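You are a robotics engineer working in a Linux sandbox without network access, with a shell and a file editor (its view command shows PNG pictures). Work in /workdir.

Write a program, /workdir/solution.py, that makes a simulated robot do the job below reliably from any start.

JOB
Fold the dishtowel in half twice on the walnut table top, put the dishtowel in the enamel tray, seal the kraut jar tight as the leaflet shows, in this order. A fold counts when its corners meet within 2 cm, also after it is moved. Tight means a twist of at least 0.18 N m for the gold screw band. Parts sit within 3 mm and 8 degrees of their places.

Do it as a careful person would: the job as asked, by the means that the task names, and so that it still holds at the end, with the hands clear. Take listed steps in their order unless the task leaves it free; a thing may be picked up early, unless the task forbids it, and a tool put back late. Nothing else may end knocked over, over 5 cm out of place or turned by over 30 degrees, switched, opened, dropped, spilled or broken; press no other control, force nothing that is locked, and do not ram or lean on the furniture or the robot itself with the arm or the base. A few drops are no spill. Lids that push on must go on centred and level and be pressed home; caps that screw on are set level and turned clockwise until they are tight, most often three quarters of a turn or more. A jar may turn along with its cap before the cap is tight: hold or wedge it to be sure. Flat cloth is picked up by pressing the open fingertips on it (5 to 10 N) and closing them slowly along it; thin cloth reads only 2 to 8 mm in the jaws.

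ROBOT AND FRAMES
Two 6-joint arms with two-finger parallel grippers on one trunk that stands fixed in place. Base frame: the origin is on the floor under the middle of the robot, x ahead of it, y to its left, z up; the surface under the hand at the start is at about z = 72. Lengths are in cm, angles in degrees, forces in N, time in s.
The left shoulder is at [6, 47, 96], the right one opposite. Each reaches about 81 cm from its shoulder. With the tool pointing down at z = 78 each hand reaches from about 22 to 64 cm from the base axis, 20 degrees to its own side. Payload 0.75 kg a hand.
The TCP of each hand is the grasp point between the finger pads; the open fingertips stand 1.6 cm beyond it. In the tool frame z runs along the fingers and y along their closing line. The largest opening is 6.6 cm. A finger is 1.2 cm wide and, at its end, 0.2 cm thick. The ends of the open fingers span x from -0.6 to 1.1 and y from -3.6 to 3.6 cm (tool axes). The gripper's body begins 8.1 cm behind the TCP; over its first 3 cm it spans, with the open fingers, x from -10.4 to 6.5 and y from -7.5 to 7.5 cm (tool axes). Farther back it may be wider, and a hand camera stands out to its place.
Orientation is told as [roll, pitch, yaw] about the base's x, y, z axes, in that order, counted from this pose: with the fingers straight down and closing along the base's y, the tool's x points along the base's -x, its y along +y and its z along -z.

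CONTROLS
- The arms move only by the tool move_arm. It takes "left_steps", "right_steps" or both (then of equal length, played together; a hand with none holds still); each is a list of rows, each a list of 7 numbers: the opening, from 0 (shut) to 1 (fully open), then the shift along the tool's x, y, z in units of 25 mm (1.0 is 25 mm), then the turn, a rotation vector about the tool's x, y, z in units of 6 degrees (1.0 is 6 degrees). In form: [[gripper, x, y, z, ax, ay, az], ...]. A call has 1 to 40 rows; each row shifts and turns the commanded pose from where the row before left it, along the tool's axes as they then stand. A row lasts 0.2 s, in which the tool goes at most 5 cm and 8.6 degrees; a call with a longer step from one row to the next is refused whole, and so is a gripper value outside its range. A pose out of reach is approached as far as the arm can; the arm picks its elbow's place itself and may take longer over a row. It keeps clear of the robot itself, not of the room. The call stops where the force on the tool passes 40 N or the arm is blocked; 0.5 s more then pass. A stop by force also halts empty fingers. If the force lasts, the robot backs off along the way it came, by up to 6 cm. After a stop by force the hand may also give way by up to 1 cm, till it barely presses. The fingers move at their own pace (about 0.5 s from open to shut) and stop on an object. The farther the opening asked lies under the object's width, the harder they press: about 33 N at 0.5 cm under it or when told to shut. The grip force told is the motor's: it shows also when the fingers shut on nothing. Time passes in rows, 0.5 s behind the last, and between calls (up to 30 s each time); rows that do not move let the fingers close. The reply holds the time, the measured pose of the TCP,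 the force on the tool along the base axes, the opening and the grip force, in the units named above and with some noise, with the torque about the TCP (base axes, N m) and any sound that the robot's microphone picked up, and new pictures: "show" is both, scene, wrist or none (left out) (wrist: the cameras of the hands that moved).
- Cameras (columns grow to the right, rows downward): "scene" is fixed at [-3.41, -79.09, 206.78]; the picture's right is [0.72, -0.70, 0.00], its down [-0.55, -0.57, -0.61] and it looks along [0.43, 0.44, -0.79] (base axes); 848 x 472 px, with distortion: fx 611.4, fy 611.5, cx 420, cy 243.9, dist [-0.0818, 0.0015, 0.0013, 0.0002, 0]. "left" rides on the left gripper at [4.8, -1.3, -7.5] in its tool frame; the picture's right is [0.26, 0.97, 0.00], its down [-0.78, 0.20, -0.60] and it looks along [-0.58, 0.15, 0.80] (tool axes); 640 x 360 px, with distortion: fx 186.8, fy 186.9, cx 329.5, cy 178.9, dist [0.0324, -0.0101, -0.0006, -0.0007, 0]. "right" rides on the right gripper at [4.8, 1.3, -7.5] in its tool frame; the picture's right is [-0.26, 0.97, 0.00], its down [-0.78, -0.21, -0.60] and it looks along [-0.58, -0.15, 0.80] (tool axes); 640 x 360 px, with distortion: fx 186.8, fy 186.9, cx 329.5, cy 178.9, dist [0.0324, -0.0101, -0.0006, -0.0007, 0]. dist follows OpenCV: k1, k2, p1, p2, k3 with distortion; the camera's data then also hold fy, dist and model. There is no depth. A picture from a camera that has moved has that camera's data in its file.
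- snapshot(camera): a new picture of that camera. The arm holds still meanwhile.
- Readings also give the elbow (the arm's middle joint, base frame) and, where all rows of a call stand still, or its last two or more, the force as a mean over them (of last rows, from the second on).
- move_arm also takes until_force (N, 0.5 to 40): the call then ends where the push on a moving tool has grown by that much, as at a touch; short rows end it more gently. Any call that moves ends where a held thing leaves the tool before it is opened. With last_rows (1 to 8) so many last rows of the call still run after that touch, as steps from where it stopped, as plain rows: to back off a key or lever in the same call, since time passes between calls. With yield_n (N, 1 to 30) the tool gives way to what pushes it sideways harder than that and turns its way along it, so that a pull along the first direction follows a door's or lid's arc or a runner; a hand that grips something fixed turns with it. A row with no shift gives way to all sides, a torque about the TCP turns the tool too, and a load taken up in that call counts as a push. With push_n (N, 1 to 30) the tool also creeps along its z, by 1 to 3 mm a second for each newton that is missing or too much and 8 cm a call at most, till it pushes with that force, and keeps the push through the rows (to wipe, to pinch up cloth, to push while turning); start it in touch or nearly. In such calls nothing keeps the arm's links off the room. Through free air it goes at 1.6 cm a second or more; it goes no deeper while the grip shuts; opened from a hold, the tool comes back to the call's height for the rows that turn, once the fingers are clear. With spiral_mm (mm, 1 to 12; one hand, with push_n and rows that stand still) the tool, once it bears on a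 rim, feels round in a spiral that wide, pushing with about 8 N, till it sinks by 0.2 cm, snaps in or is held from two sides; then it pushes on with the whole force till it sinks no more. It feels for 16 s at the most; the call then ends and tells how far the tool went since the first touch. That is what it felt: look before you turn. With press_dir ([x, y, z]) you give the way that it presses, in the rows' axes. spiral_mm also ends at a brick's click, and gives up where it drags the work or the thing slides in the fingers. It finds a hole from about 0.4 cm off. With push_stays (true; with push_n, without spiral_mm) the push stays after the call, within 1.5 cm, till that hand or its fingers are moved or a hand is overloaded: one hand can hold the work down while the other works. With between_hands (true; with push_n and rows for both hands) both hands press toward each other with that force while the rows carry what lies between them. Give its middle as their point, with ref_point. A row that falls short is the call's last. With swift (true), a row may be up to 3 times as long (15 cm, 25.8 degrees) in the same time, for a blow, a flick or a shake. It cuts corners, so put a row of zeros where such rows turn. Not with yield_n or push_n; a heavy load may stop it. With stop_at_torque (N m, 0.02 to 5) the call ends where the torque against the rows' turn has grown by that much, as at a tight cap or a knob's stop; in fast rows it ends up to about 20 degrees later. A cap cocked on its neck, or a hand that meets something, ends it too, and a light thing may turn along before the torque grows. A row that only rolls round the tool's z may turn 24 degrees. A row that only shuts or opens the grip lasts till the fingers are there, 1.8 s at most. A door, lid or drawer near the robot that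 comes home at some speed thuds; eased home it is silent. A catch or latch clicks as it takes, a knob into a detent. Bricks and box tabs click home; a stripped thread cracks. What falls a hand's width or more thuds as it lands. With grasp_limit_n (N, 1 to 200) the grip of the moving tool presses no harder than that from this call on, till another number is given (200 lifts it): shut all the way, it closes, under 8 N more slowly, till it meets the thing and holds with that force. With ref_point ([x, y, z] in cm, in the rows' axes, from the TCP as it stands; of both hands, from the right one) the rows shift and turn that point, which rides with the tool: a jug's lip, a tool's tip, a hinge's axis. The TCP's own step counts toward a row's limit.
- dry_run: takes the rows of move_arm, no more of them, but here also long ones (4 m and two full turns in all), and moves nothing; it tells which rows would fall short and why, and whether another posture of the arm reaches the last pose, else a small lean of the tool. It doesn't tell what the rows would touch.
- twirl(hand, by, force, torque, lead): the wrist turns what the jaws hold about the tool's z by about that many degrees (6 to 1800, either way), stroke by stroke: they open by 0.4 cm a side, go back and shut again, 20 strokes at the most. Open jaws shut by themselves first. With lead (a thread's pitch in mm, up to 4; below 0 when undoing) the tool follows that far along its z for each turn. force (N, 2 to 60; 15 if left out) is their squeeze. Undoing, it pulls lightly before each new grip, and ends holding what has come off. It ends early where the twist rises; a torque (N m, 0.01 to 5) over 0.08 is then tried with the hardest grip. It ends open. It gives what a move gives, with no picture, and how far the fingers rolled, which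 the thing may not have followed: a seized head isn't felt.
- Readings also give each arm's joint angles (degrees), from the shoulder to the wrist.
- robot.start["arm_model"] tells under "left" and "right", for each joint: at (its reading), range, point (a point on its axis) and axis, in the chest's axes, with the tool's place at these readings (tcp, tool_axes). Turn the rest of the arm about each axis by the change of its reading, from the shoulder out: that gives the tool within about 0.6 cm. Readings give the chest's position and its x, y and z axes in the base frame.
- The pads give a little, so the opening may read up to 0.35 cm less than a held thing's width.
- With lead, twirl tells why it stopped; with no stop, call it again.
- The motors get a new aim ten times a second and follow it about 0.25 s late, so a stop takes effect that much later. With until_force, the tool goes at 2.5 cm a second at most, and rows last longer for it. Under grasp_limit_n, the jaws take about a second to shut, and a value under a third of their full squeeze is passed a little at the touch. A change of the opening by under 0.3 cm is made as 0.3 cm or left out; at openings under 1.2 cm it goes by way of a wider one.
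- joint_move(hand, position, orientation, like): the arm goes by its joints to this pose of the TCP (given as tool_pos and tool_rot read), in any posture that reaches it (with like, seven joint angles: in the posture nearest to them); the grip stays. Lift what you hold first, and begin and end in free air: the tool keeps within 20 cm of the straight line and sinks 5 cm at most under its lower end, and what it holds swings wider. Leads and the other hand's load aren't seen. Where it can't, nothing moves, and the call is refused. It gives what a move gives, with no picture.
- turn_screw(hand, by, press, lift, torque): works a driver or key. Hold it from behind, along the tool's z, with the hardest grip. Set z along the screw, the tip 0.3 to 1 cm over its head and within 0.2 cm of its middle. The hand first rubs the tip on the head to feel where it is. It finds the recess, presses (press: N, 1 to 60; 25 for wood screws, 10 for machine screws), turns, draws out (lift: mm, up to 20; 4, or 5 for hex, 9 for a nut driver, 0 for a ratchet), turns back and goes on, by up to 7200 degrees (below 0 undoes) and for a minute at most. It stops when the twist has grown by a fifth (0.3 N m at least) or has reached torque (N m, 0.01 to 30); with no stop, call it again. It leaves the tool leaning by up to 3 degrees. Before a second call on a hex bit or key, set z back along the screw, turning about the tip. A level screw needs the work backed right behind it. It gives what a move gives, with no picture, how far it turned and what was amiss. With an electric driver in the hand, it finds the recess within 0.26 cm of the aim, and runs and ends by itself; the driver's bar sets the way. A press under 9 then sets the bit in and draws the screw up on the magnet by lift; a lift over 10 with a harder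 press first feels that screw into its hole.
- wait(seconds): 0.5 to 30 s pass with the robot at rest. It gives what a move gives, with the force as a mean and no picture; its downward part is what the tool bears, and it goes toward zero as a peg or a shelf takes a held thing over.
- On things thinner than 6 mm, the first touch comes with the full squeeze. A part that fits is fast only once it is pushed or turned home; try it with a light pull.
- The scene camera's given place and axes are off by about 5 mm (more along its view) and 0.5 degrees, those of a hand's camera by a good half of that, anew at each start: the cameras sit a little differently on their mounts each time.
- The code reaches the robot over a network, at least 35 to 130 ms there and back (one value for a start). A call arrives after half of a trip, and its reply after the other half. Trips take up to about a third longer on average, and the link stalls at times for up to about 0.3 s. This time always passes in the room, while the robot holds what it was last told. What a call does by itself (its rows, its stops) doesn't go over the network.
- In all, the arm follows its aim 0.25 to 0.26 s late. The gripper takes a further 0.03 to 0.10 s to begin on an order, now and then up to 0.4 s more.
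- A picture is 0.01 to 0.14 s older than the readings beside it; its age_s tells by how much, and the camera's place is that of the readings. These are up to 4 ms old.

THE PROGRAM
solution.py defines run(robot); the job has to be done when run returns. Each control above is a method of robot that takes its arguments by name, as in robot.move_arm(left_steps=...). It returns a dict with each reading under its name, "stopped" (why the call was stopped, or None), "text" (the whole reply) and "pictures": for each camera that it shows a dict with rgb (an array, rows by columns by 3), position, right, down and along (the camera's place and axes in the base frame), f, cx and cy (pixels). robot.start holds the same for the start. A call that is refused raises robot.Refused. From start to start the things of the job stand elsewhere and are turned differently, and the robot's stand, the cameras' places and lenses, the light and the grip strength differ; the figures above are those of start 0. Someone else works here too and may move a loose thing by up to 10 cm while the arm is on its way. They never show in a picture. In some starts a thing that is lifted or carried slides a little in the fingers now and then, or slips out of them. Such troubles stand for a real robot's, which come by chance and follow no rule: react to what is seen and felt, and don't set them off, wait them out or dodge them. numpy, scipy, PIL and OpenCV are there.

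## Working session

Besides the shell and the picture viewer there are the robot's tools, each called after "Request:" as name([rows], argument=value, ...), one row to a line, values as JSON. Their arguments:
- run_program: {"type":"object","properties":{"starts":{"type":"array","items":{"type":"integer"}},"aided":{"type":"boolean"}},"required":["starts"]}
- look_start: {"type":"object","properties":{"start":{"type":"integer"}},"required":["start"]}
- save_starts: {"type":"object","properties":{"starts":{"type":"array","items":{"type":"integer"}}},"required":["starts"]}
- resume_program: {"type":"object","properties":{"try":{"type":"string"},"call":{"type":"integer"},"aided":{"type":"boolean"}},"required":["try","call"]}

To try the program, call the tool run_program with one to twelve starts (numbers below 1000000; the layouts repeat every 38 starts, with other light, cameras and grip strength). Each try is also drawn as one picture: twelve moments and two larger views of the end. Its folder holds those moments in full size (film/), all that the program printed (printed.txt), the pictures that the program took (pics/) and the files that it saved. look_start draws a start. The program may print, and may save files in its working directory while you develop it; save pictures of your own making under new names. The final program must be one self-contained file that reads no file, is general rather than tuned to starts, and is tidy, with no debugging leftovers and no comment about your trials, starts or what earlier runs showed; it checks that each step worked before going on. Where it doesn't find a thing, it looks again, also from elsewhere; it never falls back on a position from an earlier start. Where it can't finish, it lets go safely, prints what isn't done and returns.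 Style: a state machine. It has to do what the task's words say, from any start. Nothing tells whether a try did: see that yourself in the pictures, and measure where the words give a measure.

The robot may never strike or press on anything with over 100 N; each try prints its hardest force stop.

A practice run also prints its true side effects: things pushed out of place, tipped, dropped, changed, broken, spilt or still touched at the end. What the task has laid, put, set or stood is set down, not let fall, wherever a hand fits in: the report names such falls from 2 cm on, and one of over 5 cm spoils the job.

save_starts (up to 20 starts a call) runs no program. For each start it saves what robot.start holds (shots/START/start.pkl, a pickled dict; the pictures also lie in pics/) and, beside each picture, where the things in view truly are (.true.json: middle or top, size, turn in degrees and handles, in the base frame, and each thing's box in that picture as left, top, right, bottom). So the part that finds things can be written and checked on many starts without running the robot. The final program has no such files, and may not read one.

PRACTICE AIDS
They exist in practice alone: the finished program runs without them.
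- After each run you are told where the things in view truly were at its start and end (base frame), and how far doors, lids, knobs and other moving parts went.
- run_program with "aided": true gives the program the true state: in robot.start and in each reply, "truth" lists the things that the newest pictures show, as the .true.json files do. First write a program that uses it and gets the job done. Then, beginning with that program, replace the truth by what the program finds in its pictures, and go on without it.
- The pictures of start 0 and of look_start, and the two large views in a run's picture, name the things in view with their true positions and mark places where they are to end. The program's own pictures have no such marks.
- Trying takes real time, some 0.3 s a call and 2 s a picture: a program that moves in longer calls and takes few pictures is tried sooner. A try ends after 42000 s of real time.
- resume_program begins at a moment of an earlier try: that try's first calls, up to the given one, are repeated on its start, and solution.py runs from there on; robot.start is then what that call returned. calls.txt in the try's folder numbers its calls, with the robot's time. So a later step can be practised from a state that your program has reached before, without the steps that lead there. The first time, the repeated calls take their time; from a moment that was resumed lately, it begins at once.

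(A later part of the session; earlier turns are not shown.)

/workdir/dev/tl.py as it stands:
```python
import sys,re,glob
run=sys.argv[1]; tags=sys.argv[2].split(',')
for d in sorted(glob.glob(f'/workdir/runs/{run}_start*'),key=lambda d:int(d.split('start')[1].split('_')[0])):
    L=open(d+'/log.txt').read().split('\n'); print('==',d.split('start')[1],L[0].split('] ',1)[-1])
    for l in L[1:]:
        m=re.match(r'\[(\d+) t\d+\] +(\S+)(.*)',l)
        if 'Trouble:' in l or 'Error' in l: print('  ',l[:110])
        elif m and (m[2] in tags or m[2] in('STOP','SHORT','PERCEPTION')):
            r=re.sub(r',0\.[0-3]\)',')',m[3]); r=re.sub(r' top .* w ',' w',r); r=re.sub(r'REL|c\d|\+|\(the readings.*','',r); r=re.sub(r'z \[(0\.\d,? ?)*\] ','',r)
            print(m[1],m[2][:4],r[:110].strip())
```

Request:
run_program(starts=[0,2,3,4,5,6,7,8,11,13,14,44], aided=true)

```text
start 0: the program ran to its end; ended at 142 s after 63 calls; force stops 0; side effects: none; picture: runs/034_start0/film.png
truly, at the start (base frame, cm): dishtowel middle [50.9, -5.1, 72.1], its own corners [[35.7, 15.8, 72.1], [35.7, -24.4, 72.1], [65.5, -25.4, 72.1], [65.4, 14.9, 72.1]], 100% lying open; walnut table top top [64.0, -3.0, 72.0], turned -90.0 degrees; enamel tray top [62.4, -41.7, 72.4], turned -114.0 degrees; kraut jar middle [67.7, 20.4, 77.7], turned 87.0 degrees; stoneware pickle weight middle [48.4, 36.5, 73.0], turned -60.0 degrees; orange jar gasket middle [68.4, 36.6, 74.4], turned -96.0 degrees; white airlock lid middle [50.7, 22.9, 73.0], turned -70.0 degrees; black rubber bung middle [50.1, 29.0, 72.9], turned 98.0 degrees; clear airlock chamber middle [40.1, 34.4, 74.5], turned 155.0 degrees; green airlock bell middle [57.9, 23.4, 73.5], turned -62.0 degrees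; gold screw band middle [53.5, 51.2, 72.9], turned 62.0 degrees; red airlock cap middle [41.9, 31.6, 72.8], turned -80.0 degrees
truly, at the end (base frame, cm): dishtowel middle [60.6, -41.1, 72.8], its own corners [[48.7, -40.6, 72.6], [50.2, -39.5, 73.8], [50.1, -39.4, 74.0], [48.7, -40.5, 72.5]], 28% lying open; walnut table top top [64.0, -3.0, 72.0], turned -90.0 degrees; enamel tray top [62.4, -41.7, 72.4], turned -114.0 degrees; kraut jar middle [67.7, 20.4, 77.7], turned 87.0 degrees; stoneware pickle weight middle [48.4, 36.5, 73.0], turned -60.0 degrees; orange jar gasket middle [68.4, 36.6, 74.4], turned -96.0 degrees; white airlock lid middle [50.7, 22.9, 73.0], turned -70.0 degrees; black rubber bung middle [50.1, 29.0, 72.9], turned 98.0 degrees; clear airlock chamber middle [40.1, 34.4, 74.5], turned 155.0 degrees; green airlock bell middle [57.9, 23.4, 73.5], turned -62.0 degrees; gold screw band middle [53.5, 51.2, 72.9], turned 62.0 degrees; red airlock cap middle [41.9, 31.6, 72.8], turned -80.0 degrees; enamel tray middle [62.4, -41.7, 73.2], turned -114.0 degrees; airlock parts board middle [62.5, 37.3, 73.5], turned -96.0 degrees

start 2: the program ran to its end; ended at 147 s after 60 calls; force stops 1, the hardest at 51 N; side effects: none; picture: runs/034_start2/film.png
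truly, at the start (base frame, cm): dishtowel middle [43.9, -9.4, 72.1], its own corners [[29.8, 12.3, 72.1], [27.8, -27.9, 72.1], [57.4, -30.4, 72.1], [59.4, 9.8, 72.1]], 100% lying open; walnut table top top [59.0, -8.0, 72.0], turned -90.0 degrees; enamel tray top [50.6, -46.4, 72.4], turned -73.0 degrees; kraut jar middle [61.9, 19.6, 77.7], turned -152.0 degrees; stoneware pickle weight middle [36.6, 20.6, 73.0], turned -141.0 degrees; orange jar gasket middle [62.1, 35.1, 74.4], turned -114.0 degrees; white airlock lid middle [34.6, 28.0, 73.0], turned 180.0 degrees; black rubber bung middle [44.6, 16.0, 72.9], turned -178.0 degrees; clear airlock chamber middle [61.9, 41.9, 74.5], turned 108.0 degrees; green airlock bell middle [39.9, 37.5, 73.5], turned 55.0 degrees; gold screw band middle [45.7, 24.5, 72.9], turned -113.0 degrees; red airlock cap middle [29.9, 17.8, 72.8], turned -28.0 degrees; airlock parts board middle [56.7, 37.5, 73.5], turned -114.0 degrees
truly, at the end (base frame, cm): dishtowel middle [46.7, -46.8, 72.8], its own corners [[37.1, -39.6, 74.6], [38.7, -39.2, 74.3], [38.8, -39.3, 74.4], [37.6, -39.5, 72.5]], 28% lying open; walnut table top top [59.0, -8.0, 72.0], turned -90.0 degrees; enamel tray top [50.6, -46.4, 72.4], turned -73.0 degrees; kraut jar middle [61.9, 19.6, 77.7], turned -152.0 degrees; stoneware pickle weight middle [36.6, 20.6, 73.0], turned -141.0 degrees; orange jar gasket middle [62.1, 35.1, 74.4], turned -114.0 degrees; white airlock lid middle [34.6, 28.0, 73.0], turned 180.0 degrees; black rubber bung middle [44.6, 16.0, 72.9], turned -178.0 degrees; clear airlock chamber middle [61.9, 41.9, 74.5], turned 108.0 degrees; green airlock bell middle [39.9, 37.5, 73.5], turned 55.0 degrees; gold screw band middle [45.7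, 24.5, 72.9], turned -113.0 degrees; red airlock cap middle [29.9, 17.8, 72.8], turned -28.0 degrees; enamel tray middle [50.6, -46.4, 73.2], turned -73.0 degrees; airlock parts board middle [56.7, 37.5, 73.5], turned -114.0 degrees

start 3: the program ran to its end; ended at 140 s after 61 calls; force stops 0; side effects: none; picture: runs/034_start3/film.png
truly, at the start (base frame, cm): dishtowel middle [45.9, -0.1, 72.1], its own corners [[30.7, 20.8, 72.1], [30.7, -19.4, 72.1], [60.5, -20.4, 72.1], [60.4, 19.9, 72.1]], 100% lying open; walnut table top top [59.0, 2.0, 72.0], turned -90.0 degrees; enamel tray top [50.7, -34.0, 72.4], turned -96.0 degrees; kraut jar middle [51.0, 30.5, 77.7], turned 166.0 degrees; stoneware pickle weight middle [61.9, 26.5, 73.0], turned 3.0 degrees; orange jar gasket middle [57.7, 45.5, 74.4], turned -96.0 degrees; white airlock lid middle [37.8, 30.6, 73.0], turned 128.0 degrees; black rubber bung middle [65.6, 43.7, 72.9], turned 84.0 degrees; clear airlock chamber middle [51.9, 51.9, 74.5], turned 129.0 degrees; green airlock bell middle [69.7, 31.0, 73.5], turned -70.0 degrees; gold screw band middle [33.9, 46.8, 72.9], turned -153.0 degrees; red airlock cap middle [29.0, 31.0, 72.8], turned -39.0 degrees; airlock parts board middle [51.7, 46.2, 73.5], turned -96.0 degrees; enamel tray middle [50.7, -34.0, 73.2], turned -96.0 degrees
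truly, at the end (base frame, cm): dishtowel middle [45.3, -33.2, 72.9], its own corners [[39.6, -22.3, 73.8], [40.9, -22.8, 73.3], [40.2, -23.5, 73.3], [39.9, -23.0, 72.5]], 27% lying open; walnut table top top [59.0, 2.0, 72.0], turned -90.0 degrees; enamel tray top [50.7, -34.0, 72.4], turned -96.0 degrees; kraut jar middle [51.0, 30.5, 77.7], turned 166.0 degrees; stoneware pickle weight middle [61.9, 26.5, 73.0], turned 3.0 degrees; orange jar gasket middle [57.7, 45.5, 74.4], turned -96.0 degrees; white airlock lid middle [37.8, 30.6, 73.0], turned 128.0 degrees; black rubber bung middle [65.6, 43.7, 72.9], turned 84.0 degrees; clear airlock chamber middle [51.9, 51.9, 74.5], turned 129.0 degrees; green airlock bell middle [69.7, 31.0, 73.5], turned -70.0 degrees; gold screw band middle [33.9, 46.8, 72.9], turned -153.0 degrees; red airlock cap middle [29.0, 31.0, 72.8], turned -39.0 degrees; enamel tray middle [50.7, -34.0, 73.2], turned -96.0 degrees; airlock parts board middle [51.7, 46.2, 73.5], turned -96.0 degrees

start 4: the program ran to its end; ended at 136 s after 59 calls; force stops 0; side effects: none; picture: runs/034_start4/film.png
truly, at the start (base frame, cm): dishtowel middle [45.9, -0.1, 72.1], its own corners [[30.7, 20.8, 72.1], [30.7, -19.4, 72.1], [60.5, -20.4, 72.1], [60.4, 19.9, 72.1]], 100% lying open; walnut table top top [59.0, 2.0, 72.0], turned -90.0 degrees; enamel tray top [53.2, -38.2, 72.4], turned -89.0 degrees; kraut jar middle [56.6, 25.5, 77.7], turned -81.0 degrees; stoneware pickle weight middle [52.5, 33.8, 73.0], turned -3.0 degrees; orange jar gasket middle [54.8, 43.5, 74.4], turned -103.0 degrees; white airlock lid middle [45.5, 31.3, 73.0], turned -146.0 degrees; black rubber bung middle [62.1, 48.4, 72.9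], turned -80.0 degrees; clear airlock chamber middle [25.9, 31.7, 74.5], turned 35.0 degrees; green airlock bell middle [66.7, 26.1, 73.5], turned 24.0 degrees; gold screw band middle [35.3, 25.6, 72.9], turned -27.0 degrees; red airlock cap middle [34.6, 40.8, 72.8], turned 49.0 degrees; airlock parts board middle [49.0, 44.8, 73.5], turned -103.0 degrees
truly, at the end (base frame, cm): dishtowel middle [51.2, -37.8, 72.9], its own corners [[45.4, -27.6, 74.9], [46.5, -29.4, 73.1], [42.6, -29.8, 72.5], [45.7, -27.8, 72.7]], 28% lying open; walnut table top top [59.0, 2.0, 72.0], turned -90.0 degrees; enamel tray top [53.2, -38.2, 72.4], turned -89.0 degrees; kraut jar middle [56.6, 25.5, 77.7], turned -81.0 degrees; stoneware pickle weight middle [52.5, 33.8, 73.0], turned -3.0 degrees; orange jar gasket middle [54.8, 43.5, 74.4], turned -103.0 degrees; white airlock lid middle [45.5, 31.3, 73.0], turned -146.0 degrees; black rubber bung middle [62.1, 48.4, 72.9], turned -80.0 degrees; clear airlock chamber middle [25.9, 31.7, 74.5], turned 35.0 degrees; green airlock bell middle [66.7, 26.1, 73.5], turned 24.0 degrees; gold screw band middle [35.3, 25.6, 72.9], turned -27.0 degrees; red airlock cap middle [34.6, 40.8, 72.8], turned 49.0 degrees; enamel tray middle [53.2, -38.2, 73.2], turned -89.0 degrees; airlock parts board middle [49.0, 44.8, 73.5], turned -103.0 degrees; kraut jar leaflet middle [78.2, -3.0, 85.3], turned -98.0 degrees

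start 5: the program ran to its end; ended at 139 s after 58 calls; force stops 0; side effects: none; picture: runs/034_start5/film.png
truly, at the start (base frame, cm): dishtowel middle [44.2, -0.2, 72.1], its own corners [[28.0, 20.0, 72.1], [29.8, -20.1, 72.1], [59.5, -19.8, 72.1], [57.7, 20.4, 72.1]], 100% lying open; walnut table top top [59.0, 2.0, 72.0], turned -90.0 degrees; kraut jar middle [52.9, 33.0, 77.7], turned -90.0 degrees; stoneware pickle weight middle [45.3, 54.7, 73.0], turned -55.0 degrees; orange jar gasket middle [56.5, 43.0, 74.4], turned -90.0 degrees; white airlock lid middle [66.5, 47.4, 73.0], turned -114.0 degrees; black rubber bung middle [51.9, 49.0, 72.9], turned -23.0 degrees; clear airlock chamber middle [37.5, 26.7, 74.5], turned 41.0 degrees; green airlock bell middle [72.1, 30.7, 73.5], turned 37.0 degrees; gold screw band middle [28.6, 36.0, 72.9], turned 167.0 degrees; red airlock cap middle [40.9, 24.5, 72.8], turned 122.0 degrees; airlock parts board middle [50.5, 43.0, 73.5], turned -90.0 degrees; kraut jar leaflet middle [75.6, -0.2, 85.3], turned -83.0 degrees
truly, at the end (base frame, cm): dishtowel middle [51.4, -38.2, 72.8], its own corners [[45.8, -26.7, 74.0], [45.6, -28.6, 72.9], [46.1, -28.6, 73.0], [45.6, -28.0, 72.5]], 28% lying open; walnut table top top [59.0, 2.0, 72.0], turned -90.0 degrees; enamel tray top [56.0, -38.0, 72.4], turned -95.0 degrees; kraut jar middle [52.9, 33.0, 77.7], turned -90.0 degrees; stoneware pickle weight middle [45.3, 54.7, 73.0], turned -55.0 degrees; orange jar gasket middle [56.5, 43.0, 74.4], turned -90.0 degrees; white airlock lid middle [66.5, 47.4, 73.0], turned -114.0 degrees; black rubber bung middle [51.9, 49.0, 72.9], turned -23.0 degrees; clear airlock chamber middle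 [37.5, 26.7, 74.5], turned 41.0 degrees; green airlock bell middle [72.1, 30.7, 73.5], turned 37.0 degrees; gold screw band middle [28.6, 36.0, 72.9], turned 167.0 degrees; red airlock cap middle [40.9, 24.5, 72.8], turned 122.0 degrees; enamel tray middle [56.0, -38.0, 73.2], turned -95.0 degrees; airlock parts board middle [50.5, 43.0, 73.5], turned -90.0 degrees; kraut jar leaflet middle [75.6, -0.2, 85.3], turned -83.0 degrees

start 6: the program ran to its end; ended at 143 s after 60 calls; force stops 0; side effects: none; picture: runs/034_start6/film.png
truly, at the start (base frame, cm): dishtowel middle [46.9, -5.9, 72.1], its own corners [[30.7, 14.3, 72.1], [32.5, -25.8, 72.1], [62.2, -25.6, 72.1], [60.4, 14.6, 72.1]], 100% lying open; walnut table top top [59.0, -3.0, 72.0], turned -90.0 degrees; enamel tray top [43.9, -43.5, 72.4], turned -79.0 degrees; kraut jar middle [60.3, 21.4, 77.7], turned -77.0 degrees; stoneware pickle weight middle [38.5, 21.3, 73.0], turned -180.0 degrees; orange jar gasket middle [56.0, 38.3, 74.4], turned -87.0 degrees; white airlock lid middle [49.0, 20.5, 73.0], turned -34.0 degrees; black rubber bung middle [44.9, 28.9, 72.9], turned 150.0 degrees; clear airlock chamber middle [33.4, 28.0, 74.5], turned -162.0 degrees; green airlock bell middle [51.1, 46.0, 73.5], turned 124.0 degrees; gold screw band middle [31.7, 35.8, 72.9], turned 151.0 degrees; red airlock cap middle [64.4, 34.2, 72.8], turned 137.0 degrees; airlock parts board middle [50.0, 38.0, 73.5], turned -87.0 degrees
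truly, at the end (base frame, cm): dishtowel middle [41.9, -43.4, 72.9], its own corners [[33.9, -34.6, 74.8], [34.5, -35.2, 73.5], [34.6, -35.3, 73.7], [34.3, -34.6, 72.5]], 26% lying open; walnut table top top [59.0, -3.0, 72.0], turned -90.0 degrees; enamel tray top [43.9, -43.5, 72.4], turned -79.0 degrees; kraut jar middle [60.3, 21.4, 77.7], turned -77.0 degrees; stoneware pickle weight middle [38.5, 21.3, 73.0], turned -180.0 degrees; orange jar gasket middle [56.0, 38.3, 74.4], turned -87.0 degrees; white airlock lid middle [49.0, 20.5, 73.0], turned -34.0 degrees; clear airlock chamber middle [33.4, 28.0, 74.5], turned -162.0 degrees; green airlock bell middle [51.1, 46.0, 73.5], turned 124.0 degrees; gold screw band middle [31.7, 35.8, 72.9], turned 151.0 degrees; red airlock cap middle [64.4, 34.2, 72.8], turned 137.0 degrees; enamel tray middle [43.9, -43.5, 73.2], turned -79.0 degrees; airlock parts board middle [50.0, 38.0, 73.5], turned -87.0 degrees

start 7: the program ran to its end; ended at 160 s after 59 calls; force stops 1, the hardest at 45 N; side effects: none; picture: runs/034_start7/film.png
truly, at the start (base frame, cm): dishtowel middle [43.4, 0.2, 72.1], its own corners [[28.6, 21.4, 72.1], [27.9, -18.8, 72.1], [57.6, -20.4, 72.1], [58.2, 19.9, 72.1]], 100% lying open; walnut table top top [59.0, 2.0, 72.0], turned -90.0 degrees; enamel tray top [50.2, -39.2, 72.4], turned -117.0 degrees; kraut jar middle [49.4, 30.0, 77.7], turned -2.0 degrees; stoneware pickle weight middle [69.2, 40.2, 73.0], turned -7.0 degrees; orange jar gasket middle [56.4, 45.1, 74.4], turned -78.0 degrees; white airlock lid middle [38.8, 27.2, 73.0], turned -108.0 degrees; black rubber bung middle [53.3, 35.7, 73.1], turned 38.0 degrees; clear airlock chamber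 middle [31.0, 42.7, 74.5], turned 58.0 degrees; green airlock bell middle [27.3, 33.3, 73.5], turned 139.0 degrees; gold screw band middle [28.1, 26.1, 72.9], turned -152.0 degrees; red airlock cap middle [67.7, 29.9, 72.8], turned 64.0 degrees; airlock parts board middle [50.5, 43.9, 73.5], turned -78.0 degrees; enamel tray middle [50.2, -39.2, 73.2], turned -117.0 degrees
truly, at the end (base frame, cm): dishtowel middle [50.2, -39.4, 73.0], its own corners [[37.8, -35.0, 72.5], [38.8, -37.8, 72.9], [41.5, -32.9, 72.9], [39.3, -37.6, 72.5]], 28% lying open; walnut table top top [59.0, 2.0, 72.0], turned -90.0 degrees; enamel tray top [50.2, -39.2, 72.4], turned -117.0 degrees; kraut jar middle [49.4, 30.0, 77.7], turned -2.0 degrees; stoneware pickle weight middle [69.2, 40.2, 73.0], turned -7.0 degrees; orange jar gasket middle [56.4, 45.1, 74.4], turned -78.0 degrees; white airlock lid middle [38.8, 27.2, 73.0], turned -108.0 degrees; clear airlock chamber middle [31.0, 42.7, 74.5], turned 58.0 degrees; green airlock bell middle [27.3, 33.3, 73.5], turned 139.0 degrees; gold screw band middle [28.1, 26.1, 72.9], turned -152.0 degrees; red airlock cap middle [67.7, 29.9, 72.8], turned 64.0 degrees; enamel tray middle [50.2, -39.2, 73.2], turned -117.0 degrees; airlock parts board middle [50.5, 43.9, 73.5], turned -78.0 degrees

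start 8: the program ran to its end; ended at 161 s after 64 calls; force stops 0; side effects: none; picture: runs/034_start8/film.png
truly, at the start (base frame, cm): dishtowel middle [49.3, -11.0, 72.1], its own corners [[34.2, 10.0, 72.1], [34.0, -30.2, 72.1], [63.7, -31.4, 72.1], [63.9, 8.9, 72.1]], 100% lying open; walnut table top top [59.0, -8.0, 72.0], turned -90.0 degrees; enamel tray top [54.5, -47.2, 72.4], turned -83.0 degrees; kraut jar middle [61.6, 20.3, 77.7], turned -163.0 degrees; stoneware pickle weight middle [46.2, 12.3, 73.0], turned 179.0 degrees; orange jar gasket middle [55.8, 32.6, 74.4], turned -105.0 degrees; white airlock lid middle [42.7, 21.4, 73.0], turned 8.0 degrees; black rubber bung middle [63.4, 37.8, 72.9], turned -95.0 degrees; clear airlock chamber middle [50.7, 22.5, 74.5], turned -55.0 degrees; green airlock bell middle [37.1, 28.3, 73.5], turned 4.0 degrees; gold screw band middle [31.1, 16.8, 72.9], turned 168.0 degrees; red airlock cap middle [28.7, 33.8, 72.8], turned 116.0 degrees; airlock parts board middle [50.0, 34.1, 73.5], turned -105.0 degrees
truly, at the end (base frame, cm): dishtowel middle [49.1, -48.1, 73.0], its own corners [[40.3, -38.5, 74.5], [44.0, -38.1, 73.9], [43.1, -39.9, 73.0], [43.8, -38.1, 72.6]], 27% lying open; walnut table top top [59.0, -8.0, 72.0], turned -90.0 degrees; enamel tray top [54.5, -47.4, 72.4], turned -83.0 degrees; kraut jar middle [61.6, 20.3, 77.7], turned -163.0 degrees; stoneware pickle weight middle [46.2, 12.3, 73.0], turned 179.0 degrees; orange jar gasket middle [55.8, 32.6, 74.4], turned -105.0 degrees; white airlock lid middle [42.7, 21.4, 73.0], turned 8.0 degrees; black rubber bung middle [63.4, 37.8, 72.9], turned -95.0 degrees; green airlock bell middle [37.1, 28.3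, 73.5], turned 4.0 degrees; gold screw band middle [31.1, 16.8, 72.9], turned 168.0 degrees; red airlock cap middle [28.7, 33.8, 72.8], turned 116.0 degrees; enamel tray middle [54.5, -47.4, 73.2], turned -83.0 degrees; airlock parts board middle [50.0, 34.1, 73.5], turned -105.0 degrees

start 11: the program ran to its end; ended at 139 s after 60 calls; force stops 0; side effects: none; picture: runs/034_start11/film.png
truly, at the start (base frame, cm): dishtowel middle [40.9, -5.1, 72.1], its own corners [[25.7, 15.8, 72.1], [25.7, -24.4, 72.1], [55.5, -25.4, 72.1], [55.4, 14.9, 72.1]], 100% lying open; walnut table top top [54.0, -3.0, 72.0], turned -90.0 degrees; enamel tray top [53.4, -42.0, 72.4], turned -64.0 degrees; kraut jar middle [50.2, 23.0, 77.7], turned -82.0 degrees; stoneware pickle weight middle [34.5, 34.6, 73.0], turned -134.0 degrees; orange jar gasket middle [59.2, 39.2, 74.4], turned -124.0 degrees; white airlock lid middle [30.5, 24.7, 73.0], turned 24.0 degrees; black rubber bung middle [32.7, 16.5, 72.9], turned 171.0 degrees; clear airlock chamber middle [44.3, 17.7, 73.6], turned 1.0 degrees; green airlock bell middle [60.6, 24.2, 73.5], turned -45.0 degrees; gold screw band middle [36.4, 43.7, 72.9], turned 162.0 degrees; red airlock cap middle [37.3, 21.2, 72.8], turned 2.0 degrees; kraut jar leaflet middle [74.2, -0.6, 85.3], turned -94.0 degrees; airlock parts board middle [54.3, 42.5, 73.5], turned -124.0 degrees
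truly, at the end (base frame, cm): dishtowel middle [50.0, -43.9, 72.9], its own corners [[38.9, -37.5, 72.6], [46.2, -37.8, 72.8], [40.6, -38.2, 72.9], [39.8, -38.5, 72.5]], 27% lying open; walnut table top top [54.0, -3.0, 72.0], turned -90.0 degrees; enamel tray top [53.4, -42.0, 72.4], turned -64.0 degrees; kraut jar middle [50.2, 23.0, 77.7], turned -82.0 degrees; stoneware pickle weight middle [34.5, 34.6, 73.0], turned -134.0 degrees; orange jar gasket middle [59.2, 39.2, 74.4], turned -124.0 degrees; white airlock lid middle [30.5, 24.7, 73.0], turned 24.0 degrees; black rubber bung middle [32.7, 16.4, 73.0], turned 171.0 degrees; clear airlock chamber middle [44.3, 17.7, 73.6], turned 1.0 degrees; green airlock bell middle [60.6, 24.2, 73.5], turned -45.0 degrees; gold screw band middle [36.4, 43.7, 72.9], turned 162.0 degrees; red airlock cap middle [37.3, 21.2, 72.8], turned 2.0 degrees; enamel tray middle [53.4, -42.0, 73.2], turned -64.0 degrees; airlock parts board middle [54.3, 42.5, 73.5], turned -124.0 degrees

start 13: the program ran to its end; ended at 138 s after 58 calls; force stops 0; side effects: none; picture: runs/034_start13/film.png
truly, at the start (base frame, cm): dishtowel middle [41.0, -5.1, 72.1], its own corners [[25.7, 15.8, 72.1], [25.8, -24.4, 72.1], [55.5, -25.4, 72.1], [55.4, 14.9, 72.1]], 100% lying open; walnut table top top [54.0, -3.0, 72.0], turned -90.0 degrees; kraut jar middle [50.3, 21.0, 77.7], turned -96.0 degrees; stoneware pickle weight middle [53.9, 29.7, 73.0], turned -98.0 degrees; orange jar gasket middle [62.3, 44.4, 74.4], turned -69.0 degrees; white airlock lid middle [38.5, 21.5, 73.0], turned -90.0 degrees; black rubber bung middle [42.5, 16.4, 72.9], turned 11.0 degrees; clear airlock chamber middle [36.3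, 45.3, 74.5], turned -61.0 degrees; green airlock bell middle [23.6, 38.3, 73.5], turned -63.0 degrees; gold screw band middle [28.8, 21.1, 72.9], turned -162.0 degrees; red airlock cap middle [37.4, 34.6, 72.8], turned -117.0 degrees; airlock parts board middle [56.7, 42.3, 73.5], turned -69.0 degrees
truly, at the end (base frame, cm): dishtowel middle [43.4, -42.4, 72.9], its own corners [[38.7, -31.7, 75.3], [42.5, -33.6, 73.3], [38.8, -32.6, 73.8], [39.2, -32.1, 74.1]], 27% lying open; enamel tray top [46.4, -44.2, 72.4], turned -101.0 degrees; kraut jar middle [50.3, 21.0, 77.7], turned -96.0 degrees; stoneware pickle weight middle [53.9, 29.7, 73.0], turned -98.0 degrees; orange jar gasket middle [62.3, 44.4, 74.4], turned -69.0 degrees; white airlock lid middle [38.5, 21.5, 73.0], turned -90.0 degrees; black rubber bung middle [42.5, 16.4, 72.9], turned 11.0 degrees; clear airlock chamber middle [36.3, 45.3, 74.5], turned -61.0 degrees; green airlock bell middle [23.6, 38.3, 73.5], turned -63.0 degrees; gold screw band middle [28.8, 21.1, 72.9], turned -162.0 degrees; red airlock cap middle [37.4, 34.6, 72.8], turned -117.0 degrees; enamel tray middle [46.4, -44.2, 73.2], turned -101.0 degrees; airlock parts board middle [56.7, 42.3, 73.5], turned -69.0 degrees

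start 14: the program ran to its end; ended at 149 s after 59 calls; force stops 0; side effects: none; picture: runs/034_start14/film.png
truly, at the start (base frame, cm): dishtowel middle [47.4, -1.5, 72.1], its own corners [[32.1, 19.4, 72.1], [32.1, -20.8, 72.1], [61.8, -21.8, 72.1], [61.8, 18.4, 72.1]], 100% lying open; walnut table top top [59.0, 2.0, 72.0], turned -90.0 degrees; enamel tray top [54.0, -38.2, 72.4], turned -117.0 degrees; kraut jar middle [50.1, 29.1, 77.7], turned -71.0 degrees; stoneware pickle weight middle [67.7, 33.8, 73.0], turned -110.0 degrees; orange jar gasket middle [56.5, 43.0, 74.4], turned -90.0 degrees; white airlock lid middle [60.8, 32.5, 73.0], turned 98.0 degrees; black rubber bung middle [62.9, 40.4, 72.9], turned -159.0 degrees; clear airlock chamber middle [26.3, 29.6, 74.5], turned 118.0 degrees; green airlock bell middle [36.7, 33.7, 73.5], turned 156.0 degrees; gold screw band middle [55.5, 55.7, 72.9], turned -122.0 degrees; red airlock cap middle [37.7, 24.5, 72.8], turned -49.0 degrees; airlock parts board middle [50.5, 43.0, 73.5], turned -90.0 degrees
truly, at the end (base frame, cm): dishtowel middle [53.3, -37.7, 72.8], its own corners [[41.7, -33.9, 74.3], [41.8, -37.5, 72.5], [41.7, -37.7, 72.7], [42.3, -34.0, 72.8]], 29% lying open; walnut table top top [59.0, 2.0, 72.0], turned -90.0 degrees; enamel tray top [54.0, -38.2, 72.4], turned -117.0 degrees; kraut jar middle [50.1, 29.1, 77.7], turned -71.0 degrees; stoneware pickle weight middle [67.7, 33.8, 73.0], turned -110.0 degrees; orange jar gasket middle [56.5, 43.0, 74.4], turned -90.0 degrees; white airlock lid middle [60.8, 32.5, 73.0], turned 98.0 degrees; black rubber bung middle [62.9, 40.4, 72.9], turned -159.0 degrees; clear airlock chamber middle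 [26.3, 29.6, 74.5], turned 118.0 degrees; green airlock bell middle [36.7, 33.7, 73.5], turned 156.0 degrees; gold screw band middle [55.5, 55.7, 72.9], turned -122.0 degrees; red airlock cap middle [37.7, 24.5, 72.8], turned -49.0 degrees; enamel tray middle [54.0, -38.2, 73.2], turned -117.0 degrees; airlock parts board middle [50.5, 43.0, 73.5], turned -90.0 degrees

start 44: the program ran to its end; ended at 137 s after 58 calls; force stops 0; side effects: none; picture: runs/034_start44/film.png
truly, at the start (base frame, cm): dishtowel middle [46.9, -5.9, 72.1], its own corners [[30.7, 14.3, 72.1], [32.5, -25.8, 72.1], [62.2, -25.5, 72.1], [60.4, 14.7, 72.1]], 100% lying open; walnut table top top [59.0, -3.0, 72.0], turned -90.0 degrees; enamel tray top [43.9, -43.5, 72.4], turned -79.0 degrees; kraut jar middle [60.2, 21.4, 77.7], turned -77.0 degrees; stoneware pickle weight middle [38.5, 21.4, 73.0], turned -180.0 degrees; orange jar gasket middle [55.9, 38.3, 74.4], turned -87.0 degrees; white airlock lid middle [48.9, 20.6, 73.0], turned -34.0 degrees; black rubber bung middle [44.9, 28.9, 72.9], turned 150.0 degrees; clear airlock chamber middle [33.4, 28.0, 74.5], turned -161.0 degrees; green airlock bell middle [51.1, 46.1, 73.5], turned 124.0 degrees; gold screw band middle [31.7, 35.8, 72.9], turned 151.0 degrees; red airlock cap middle [64.4, 34.2, 72.8], turned 137.0 degrees; airlock parts board middle [49.9, 38.0, 73.5], turned -87.0 degrees
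truly, at the end (base frame, cm): dishtowel middle [42.3, -44.0, 72.8], its own corners [[32.9, -35.4, 72.6], [34.8, -35.2, 72.8], [34.8, -35.3, 73.0], [33.5, -36.5, 72.5]], 28% lying open; walnut table top top [59.0, -3.0, 72.0], turned -90.0 degrees; enamel tray top [43.9, -43.5, 72.4], turned -79.0 degrees; kraut jar middle [60.2, 21.4, 77.7], turned -77.0 degrees; stoneware pickle weight middle [38.5, 21.4, 73.0], turned -180.0 degrees; orange jar gasket middle [55.9, 38.3, 74.4], turned -87.0 degrees; white airlock lid middle [48.9, 20.6, 73.0], turned -34.0 degrees; black rubber bung middle [44.9, 28.9, 72.9], turned 150.0 degrees; clear airlock chamber middle [33.4, 28.0, 74.5], turned -161.0 degrees; green airlock bell middle [51.1, 46.1, 73.5], turned 124.0 degrees; gold screw band middle [31.7, 35.8, 72.9], turned 151.0 degrees; red airlock cap middle [64.4, 34.2, 72.8], turned 137.0 degrees; enamel tray middle [43.9, -43.5, 73.2], turned -79.0 degrees; airlock parts board middle [49.9, 38.0, 73.5], turned -87.0 degrees
```

```bash
cd /workdir; python3 dev/tl.py 034 laid,slid,dragged,landed,packet,taken,hanging,down,STOP | cut -c1-150
```

```text
== 0 (1, 40, 4, 0, 32, 2.6)
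18 laid [1.4 0.9] (21.2,6.7) (19.8,6.4) (-19.8,6.7) (-18.9,6.8)
26 slid [1.6 0.8] (21.7,6.5) (20.2,6.1) (-18.9,6.9,1.4) (-18.2,7.0,1.1)
33 drag (0.6,0.2) (-0.6,-0.2) (-32.7,-1.9) (-32.3,-1.8) max 37.3 z [0.2, 0.1, 16.8, 16.3] w0.23
38 land (0.6,0.3) (-0.6,-0.3) (-1.7,-1.5) (-1.6,-1.4) max 4.4 z [0.1, 0.1, 3.4, 2.4] w0.23
42 pack (0.7,0.2) (-0.7,-0.2) (-0.2,-1.4) (-0.5,-1.3) max 1.9 w6.6
47 pack (0.7,0.2) (-0.7,-0.2) (-0.0,-1.4) (-0.3,-1.4) max 1.9 w6.6
55 take (0.7,0.2) (-0.7,-0.2) (-0.9,-1.6) (-0.9,-1.6) max 2.4 w0.96
57 hang (0.4,0.4) (-0.4,-0.4) (-0.6,-2.1) (-0.7,-2.1) max 2.9 z [3.1, 3.0, 4.4, 4.2] w0.92
59 down (0.4,0.3) (-0.4,-0.3) (-0.3,-1.8) (-0.4,-2.0) max 2.4 z [0.6, 0.5, 1.0, 0.8] w0.94
63 pack (-0.0,0.0) (0.0,-0.0) (-0.2,-1.8) (-0.3,-1.8) max 2.3 z [0.6, 0.5, 2.0, 1.8] w6.6
== 2 (2, 46, 4, 12, 32, 3.6)
15 laid [1.6 0.9] (21.1,7.1) (19.6,6.5) (-19.6,5.6) (-18.8,6.1)
23 slid [1.7 0.7] (21.6,6.8) (20.0,6.2) (-18.8,6.1,1.2) (-18.2,6.5,1.0)
30 drag (0.7,0.3) (-0.7,-0.3) (-32.1,-0.9) (-31.5,-0.5) max 36.6 z [0.2, 0.1, 16.3, 16.0] w0.24
35 land (0.7,0.3) (-0.7,-0.3) (-1.5,-1.3) (-2.0,-1.2) max 4.0 z [0.2, 0.1, 3.2, 2.8] w0.24
39 pack (0.7,0.3) (-0.7,-0.3) (0.7,-2.0) (0.4,-1.5) max 2.4 w6.6
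44 pack (0.7,0.3) (-0.7,-0.3) (0.6,-2.0) (0.3,-1.5) max 2.4 w6.6
49 STOP stopped in row 8 (right hand): the force on the tool passed its limit at 51 N
52 take (0.6,0.3) (-0.6,-0.3) (-0.1,-2.0) (0.2,-1.4) max 2.5 w0.39
54 hang (0.6,0.3) (-0.6,-0.3) (0.0,-2.0) (0.3,-1.5) max 2.4 w0.39
56 down (0.0,0.3) (-0.0,-0.3) (-0.1,-1.5) (-0.0,-1.4) max 2.3 z [2.6, 0.5, 2.4, 2.3] w0.39
60 pack (0.0,0.3) (-0.0,-0.3) (-0.2,-1.5) (-0.0,-1.4) max 2.3 z [2.6, 0.5, 2.4, 2.3] w6.57
== 3 (1, 46, 5.5, 0, 42, 2.6)
15 laid [2.2 0.5] (20.6,6.7) (18.4,6.7) (-19.9,6.8) (-19.4,6.7)
23 slid [2.3 0.5] (21.0,6.3) (18.7,6.4) (-19.4,6.9,0.5) (-18.9,6.9,0.6)
30 drag (0.7,0.2) (-0.7,-0.2) (-33.2,-1.0) (-33.0,-0.9) max 37.4 z [0.1, 0.1, 15.9, 15.9] w0.26
35 land (0.7,0.2) (-0.7,-0.2) (-1.4,-1.8) (-0.4,-1.8) max 4.2 z [0.1, 0.1, 3.2, 2.0] w0.29
39 pack (0.7,0.2) (-0.7,-0.2) (0.4,-1.7) (0.3,-1.6) max 2.0 w6.59
44 pack (0.7,0.2) (-0.7,-0.2) (0.2,-1.6) (0.3,-1.7) max 1.9 w6.59
53 take (0.7,0.1) (-0.7,-0.1) (-0.6,-1.1) (0.2,-1.5) max 1.8 w0.62
55 hang (0.7,0.2) (-0.7,-0.2) (-0.7,-1.0) (0.1,-1.5) max 1.8 w0.58
57 down (0.3,0.2) (-0.3,-0.2) (-0.8,-0.4) (-0.0,-1.2) max 1.5 z [1.8, 0.5, 1.2, 1.3] w0.35
61 pack (0.3,0.2) (-0.3,-0.2) (-0.8,-0.5) (-0.0,-1.2) max 1.5 z [1.8, 0.5, 1.3, 1.3] w6.58
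== 4 (2, 40, 5.5, 12, 42, 3.6)
9 STOP stopped in row 2 (left hand): the held thing left the tool; the commanded pose is now the measured one
14 laid [1.8 0.7] (20.8,6.8) (19.1,6.5) (-19.9,5.8) (-19.4,6.4)
22 slid [1.8 0.8] (21.6,6.1) (19.8,6.0) (-17.3,9.8) (-16.7,10.2)
29 drag (0.8,0.1) (-0.8,-0.1) (-35.0,3.4) (-34.6,3.5) max 38.2 z [0.1, 0.1, 13.0, 12.7] w0.25
34 land (0.9,0.1) (-0.9,-0.1) (-1.5,2.2) (-1.7,-1.7) max 3.9 w0.23
38 pack (0.9,0.1) (-0.9,-0.1) (-1.7,2.4) (-1.6,-1.5) max 3.9 w6.57
43 pack (0.8,0.1) (-0.8,-0.1) (-1.8,2.8) (-1.6,-1.1) max 3.9 w6.57
51 take (0.8,0.1) (-0.8,-0.1) (-2.4,2.2) (-1.7,-1.1) max 3.8 w0.93
53 hang (0.8,0.1) (-0.8,-0.1) (-2.7,2.6) (-1.9,-0.9) max 4.3 w0.87
55 down (0.1,0.1) (-0.1,-0.1) (-2.1,3.0) (-1.7,-0.9) max 4.4 z [2.9, 0.7, 0.5, 1.1] w0.55
59 pack (0.1,0.1) (-0.1,-0.2) (-2.1,2.9) (-1.7,-1.0) max 4.3 z [2.9, 0.7, 0.5, 1.1] w6.59
== 5 (3, 46, 7, 15, 32, 2.6)
13 laid [2.4 1.3] (21.5,6.4) (19.1,6.5) (-19.7,5.7) (-18.6,6.4)
21 slid [2.4 1.1] (21.9,5.9) (19.5,6.1) (-19.1,6.3) (-18.1,6.8)
28 drag (0.9,0.1) (-0.9,-0.1) (-34.2,0.7) (-32.9,1.8) max 38.0 z [0.1, 0.1, 14.7, 14.3] w0.22
33 land (0.9,0.1) (-0.9,-0.1) (0.3,-1.8) (-0.2,-1.1) max 2.4 z [0.1, 0.1, 1.2, 0.6] w0.24
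37 pack (0.9,0.1) (-0.9,-0.1) (0.5,-1.2) (-0.1,-0.6) max 1.8 w6.6
42 pack (0.9,0.1) (-0.9,-0.1) (0.4,-1.3) (-0.1,-0.6) max 1.8 w6.6
50 take (0.9,0.0) (-0.9,-0.0) (-0.4,-1.1) (-0.5,-0.5) max 1.8 w0.88
52 hang (0.9,-0.0) (-0.9,0.0) (-1.4,-0.7) (-1.4,-0.1) max 2.4 w0.84
54 down (0.7,-0.1) (-0.7,0.1) (-1.2,-0.5) (-1.3,0.0) max 2.2 z [2.0, 0.5, 1.0, 0.9] w0.84
58 pack (0.7,-0.1) (-0.7,0.1) (-1.2,-0.5) (-1.3,0.0) max 2.2 z [2.0, 0.5, 1.0, 0.9] w6.6
== 6 (4, 46, 4, 0, 32, 3.6)
14 laid [2.  1.3] (21.2,7.1) (19.2,7.0) (-19.5,6.5) (-18.3,7.0)
22 slid [2.1 1. ] (21.7,6.6) (19.6,6.6) (-18.5,6.8,1.3) (-17.7,7.3,1.0)
29 drag (0.8,0.2) (-0.8,-0.2) (-32.5,-1.4) (-32.4,-1.1) max 37.3 z [0.1, 0.1, 16.7, 16.2] w0.25
34 land (0.8,0.1) (-0.8,-0.2) (-0.8,-1.3) (-0.4,-1.2) max 3.4 z [0.1, 0.1, 2.7, 1.6] w0.25
38 pack (0.9,0.2) (-0.9,-0.2) (0.2,-1.3) (0.0,-1.0) max 1.7 w6.58
43 pack (0.8,0.2) (-0.8,-0.2) (0.3,-1.2) (0.0,-0.9) max 1.7 w6.58
52 take (0.9,0.1) (-0.9,-0.1) (-0.5,-1.1) (-0.3,-0.7) max 1.9 w0.93
54 hang (0.9,0.0) (-0.9,-0.0) (-1.1,-0.8) (-0.9,-0.6) max 2.2 w0.9
56 down (0.1,0.2) (-0.1,-0.2) (-0.9,-0.2) (-0.8,-0.3) max 2.3 z [2.8, 0.5, 1.7, 1.6] w0.9
60 pack (0.0,0.2) (-0.0,-0.2) (-0.8,-0.4) (-0.7,-0.3) max 2.3 z [2.8, 0.5, 1.7, 1.5] w6.6
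== 7 (2, 46, 5.5, 0, 32, 3.6)
15 laid [3.5 6.2] (22.1,6.4) (18.6,6.8) (-21.2,3.6) (-17.9,8.8)
23 slid [3.4 5.7] (22.2,6.1) (18.8,6.5) (-20.0,4.2,2.2) (-17.6,8.9)
30 drag (1.7,-0.1) (-1.7,0.1) (-32.8,-3.9) (-32.5,0.8) max 39.0 z [0.1, 0.1, 17.8, 14.7] w0.23
35 land (1.7,-0.2) (-1.7,0.2) (0.4,-4.3) (-0.1,0.1) max 6.3 z [0.1, 0.1, 3.9, 0.5] w0.27
39 pack (1.7,-0.2) (-1.7,0.2) (2.2,-5.0) (-0.0,0.4) max 6.5 w6.59
44 pack (1.7,-0.2) (-1.7,0.2) (2.0,-5.0) (-0.1,0.3) max 6.5 w6.59
48 STOP stopped in row 5 (right hand): the force on the tool passed its limit at 45 N
51 take (1.7,-0.3) (-1.7,0.3) (0.8,-4.6) (-0.9,0.6) max 5.5 w0.66
53 hang (1.4,0.7) (-1.4,-0.7) (2.8,-3.7) (-1.7,-0.4) max 5.6 z [2.8, 3.1, 4.6, 4.2] w0.39
55 down (1.5,0.8) (-1.5,-0.8) (3.1,-3.3) (-1.6,-0.3) max 5.5 w0.43
59 pack (1.5,-0.4) (-1.5,0.4) (0.4,-4.5) (-1.3,0.9) max 5.6 w6.59
== 8 (1, 46, 4, -10, 42, 2.6)
18 laid [4.9 0.8] (19.9,9.3) (20.3,4.4) (-19.2,6.8) (-20.0,6.9)
26 slid [4.9 0.9] (20.4,9.0) (20.6,4.1) (-18.7,7.1,0.8) (-19.5,7.0,1.2)
33 drag (-0.3,2.1) (0.3,-2.1) (-32.0,-3.9) (-32.1,-4.2) max 37.6 z [-1.8, 0.1, 16.4, 17.3] w0.24
33 PERC left_end an edge of the towel is not where it should be
38 land (-0.4,2.1) (0.3,-2.1) (-1.5,-1.9) (-0.4,-2.0) max 6.4 z [-1.8, 0.1, 3.0, 3.1] w0.26
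42 pack (-0.2,2.0) (0.2,-2.0) (-0.3,-1.5) (0.7,-1.8) max 4.8 z [-2.2, 0.1, 0.6, 0.5] w6.6
47 pack (-0.3,2.5) (0.3,-2.5) (-0.3,-2.0) (0.8,-2.2) max 5.0 w6.6
56 take (0.1,2.5) (-0.1,-2.5) (-1.1,-1.7) (0.5,-2.3) max 5.0 w0.71
58 hang (0.1,2.5) (-0.1,-2.5) (-1.9,-1.3) (0.1,-2.3) max 5.0 w0.75
60 down (0.3,1.7) (-0.3,-1.7) (-2.0,-0.6) (-0.2,-1.9) max 4.0 z [2.5, 0.6, 1.0, 1.9] w0.77
64 pack (-0.0,1.8) (0.0,-1.8) (-1.7,-0.9) (-0.0,-2.0) max 4.0 z [2.5, 0.6, 1.0, 1.9] w6.6
== 11 (3, 40, 5.5, 12, 32, 2.6)
14 laid [1.9 1.2] (21.4,6.4) (19.5,6.2) (-19.7,6.7) (-18.7,7.3)
22 slid [1.9 1.1] (21.8,6.0) (19.9,5.7) (-18.9,7.4,0.5) (-17.9,7.9)
29 drag (0.8,0.1) (-0.8,-0.2) (-32.2,1.6) (-31.6,1.8) max 36.4 z [0.1, 0.1, 15.4, 14.9] w0.24
34 land (0.8,0.2) (-0.8,-0.2) (-0.5,-1.7) (-2.0,-5.6) max 6.4 w0.24
38 pack (0.8,0.2) (-0.8,-0.2) (0.2,-0.9) (-1.9,-5.7) max 6.5 w6.6
43 pack (0.8,0.1) (-0.8,-0.1) (-0.0,-0.8) (-2.5,-5.5) max 6.5 w6.6
52 take (0.8,0.2) (-0.8,-0.2) (-0.6,-0.9) (-2.5,-6.0) max 7.0 w0.48
54 hang (0.8,0.2) (-0.8,-0.2) (-0.8,-1.2) (-2.3,-6.1) max 7.0 w0.43
56 down (0.6,0.2) (-0.6,-0.2) (-0.7,-1.1) (-2.6,-6.3) max 7.2 w0.43
60 pack (0.6,0.2) (-0.6,-0.2) (-0.7,-1.0) (-2.8,-6.2) max 7.3 w6.6
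== 13 (0, 46, 7, 20, 42, 3.6)
14 laid [1.7 1. ] (21.1,6.9) (19.6,6.2) (-19.7,6.8) (-18.8,7.3)
22 slid [1.8 0.8] (21.6,6.5) (19.9,5.9) (-18.8,7.7) (-18.1,7.9)
29 drag (0.7,0.3) (-0.7,-0.3) (-32.0,2.5) (-32.1,2.3) max 35.6 z [0.2, 0.1, 14.1, 13.4] w0.21
34 land (0.7,0.3) (-0.7,-0.3) (-0.4,-1.2) (-1.8,-4.7) max 5.6 w0.23
38 pack (0.7,0.4) (-0.7,-0.4) (-0.1,-1.1) (-1.3,-4.4) max 5.2 w6.59
43 pack (0.7,0.3) (-0.7,-0.3) (-0.2,-1.0) (-1.6,-4.3) max 5.1 w6.59
50 take (0.7,0.2) (-0.7,-0.2) (-1.0,-1.1) (-1.9,-4.1) max 5.1 w0.5
52 hang (0.7,0.2) (-0.7,-0.2) (-1.5,-0.1) (-2.1,-4.0) max 5.0 w0.34
54 down (0.2,0.3) (-0.2,-0.3) (-0.7,0.1) (-1.4,-3.7) max 4.7 z [3.3, 2.1, 1.8, 1.3] w0.38
58 pack (0.2,0.3) (-0.2,-0.3) (-0.7,0.0) (-1.1,-3.8) max 4.7 z [3.3, 2.1, 1.8, 1.3] w6.55
58 PERC fitted an edge of the towel is not where it should be
== 14 (4, 40, 3, 0, 32, 3.6)
15 laid [1.7 1.4] (21.0,6.1) (19.6,5.1) (-20.1,6.1) (-19.0,6.9)
23 slid [1.8 0.9] (21.5,5.7) (19.9,4.9) (-17.9,8.8) (-17.0,9.1)
30 drag (0.8,0.3) (-0.8,-0.4) (-32.8,1.0) (-31.7,1.2) max 37.1 z [0.1, 0.1, 15.7, 15.7] w0.25
35 land (0.8,0.3) (-0.8,-0.4) (-1.0,1.6) (-1.0,1.7) max 3.0 z [0.1, 0.1, 2.1, 1.5] w0.25
39 pack (0.8,0.3) (-0.8,-0.3) (-0.4,1.8) (-0.6,2.0) max 2.3 w6.59
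44 pack (0.8,0.3) (-0.8,-0.3) (-0.5,1.8) (-0.8,1.9) max 2.3 w6.59
51 take (0.8,0.3) (-0.8,-0.3) (-2.0,2.2) (-2.1,2.3) max 3.5 w0.79
53 hang (0.4,0.6) (-0.4,-0.6) (-3.9,1.0) (-3.7,0.7) max 4.4 w0.68
55 down (0.3,0.4) (-0.3,-0.4) (-3.7,1.1) (-3.5,1.0) max 4.2 z [1.9, 0.8, 0.7, 0.5] w0.72
59 pack (0.2,0.2) (-0.2,-0.2) (-2.5,2.8) (-2.4,2.6) max 4.1 z [2.3, 0.8, 0.7, 0.5] w6.59
== 44 (1, 46, 5.5, 20, 42, 2.6)
14 laid [1.9 0.9] (21.4,6.9) (19.5,6.7) (-19.4,6.3) (-18.6,6.8)
22 slid [1.9 0.8] (21.8,6.6) (19.9,6.3) (-18.8,6.6,0.7) (-18.1,6.9,0.5)
29 drag (0.8,0.2) (-0.8,-0.2) (-31.2,1.2) (-30.1,1.5) max 35.6 z [0.1, 0.1, 15.7, 15.7] w0.24
34 land (0.7,0.2) (-0.8,-0.2) (-2.9,-2.0) (-1.7,-1.4) max 5.4 z [0.2, 0.1, 3.5, 2.8] w0.22
38 pack (0.8,0.2) (-0.8,-0.2) (1.3,-2.1) (1.1,-1.6) max 2.9 w6.59
43 pack (0.8,0.2) (-0.8,-0.2) (1.3,-2.2) (1.1,-1.7) max 2.9 w6.59
50 take (0.7,0.2) (-0.7,-0.2) (0.8,-2.3) (1.0,-1.8) max 2.6 w0.4
52 hang (0.6,0.3) (-0.6,-0.3) (0.6,-1.8) (0.7,-1.6) max 2.1 w0.29
54 down (0.6,0.3) (-0.6,-0.3) (0.4,-1.6) (0.5,-1.5) max 1.9 z [0.6, 0.5, 1.0, 0.8] w0.29
58 pack (0.6,0.2) (-0.6,-0.2) (0.4,-1.7) (0.5,-1.7) max 1.9 z [0.6, 0.5, 1.0, 0.8] w6.59
```

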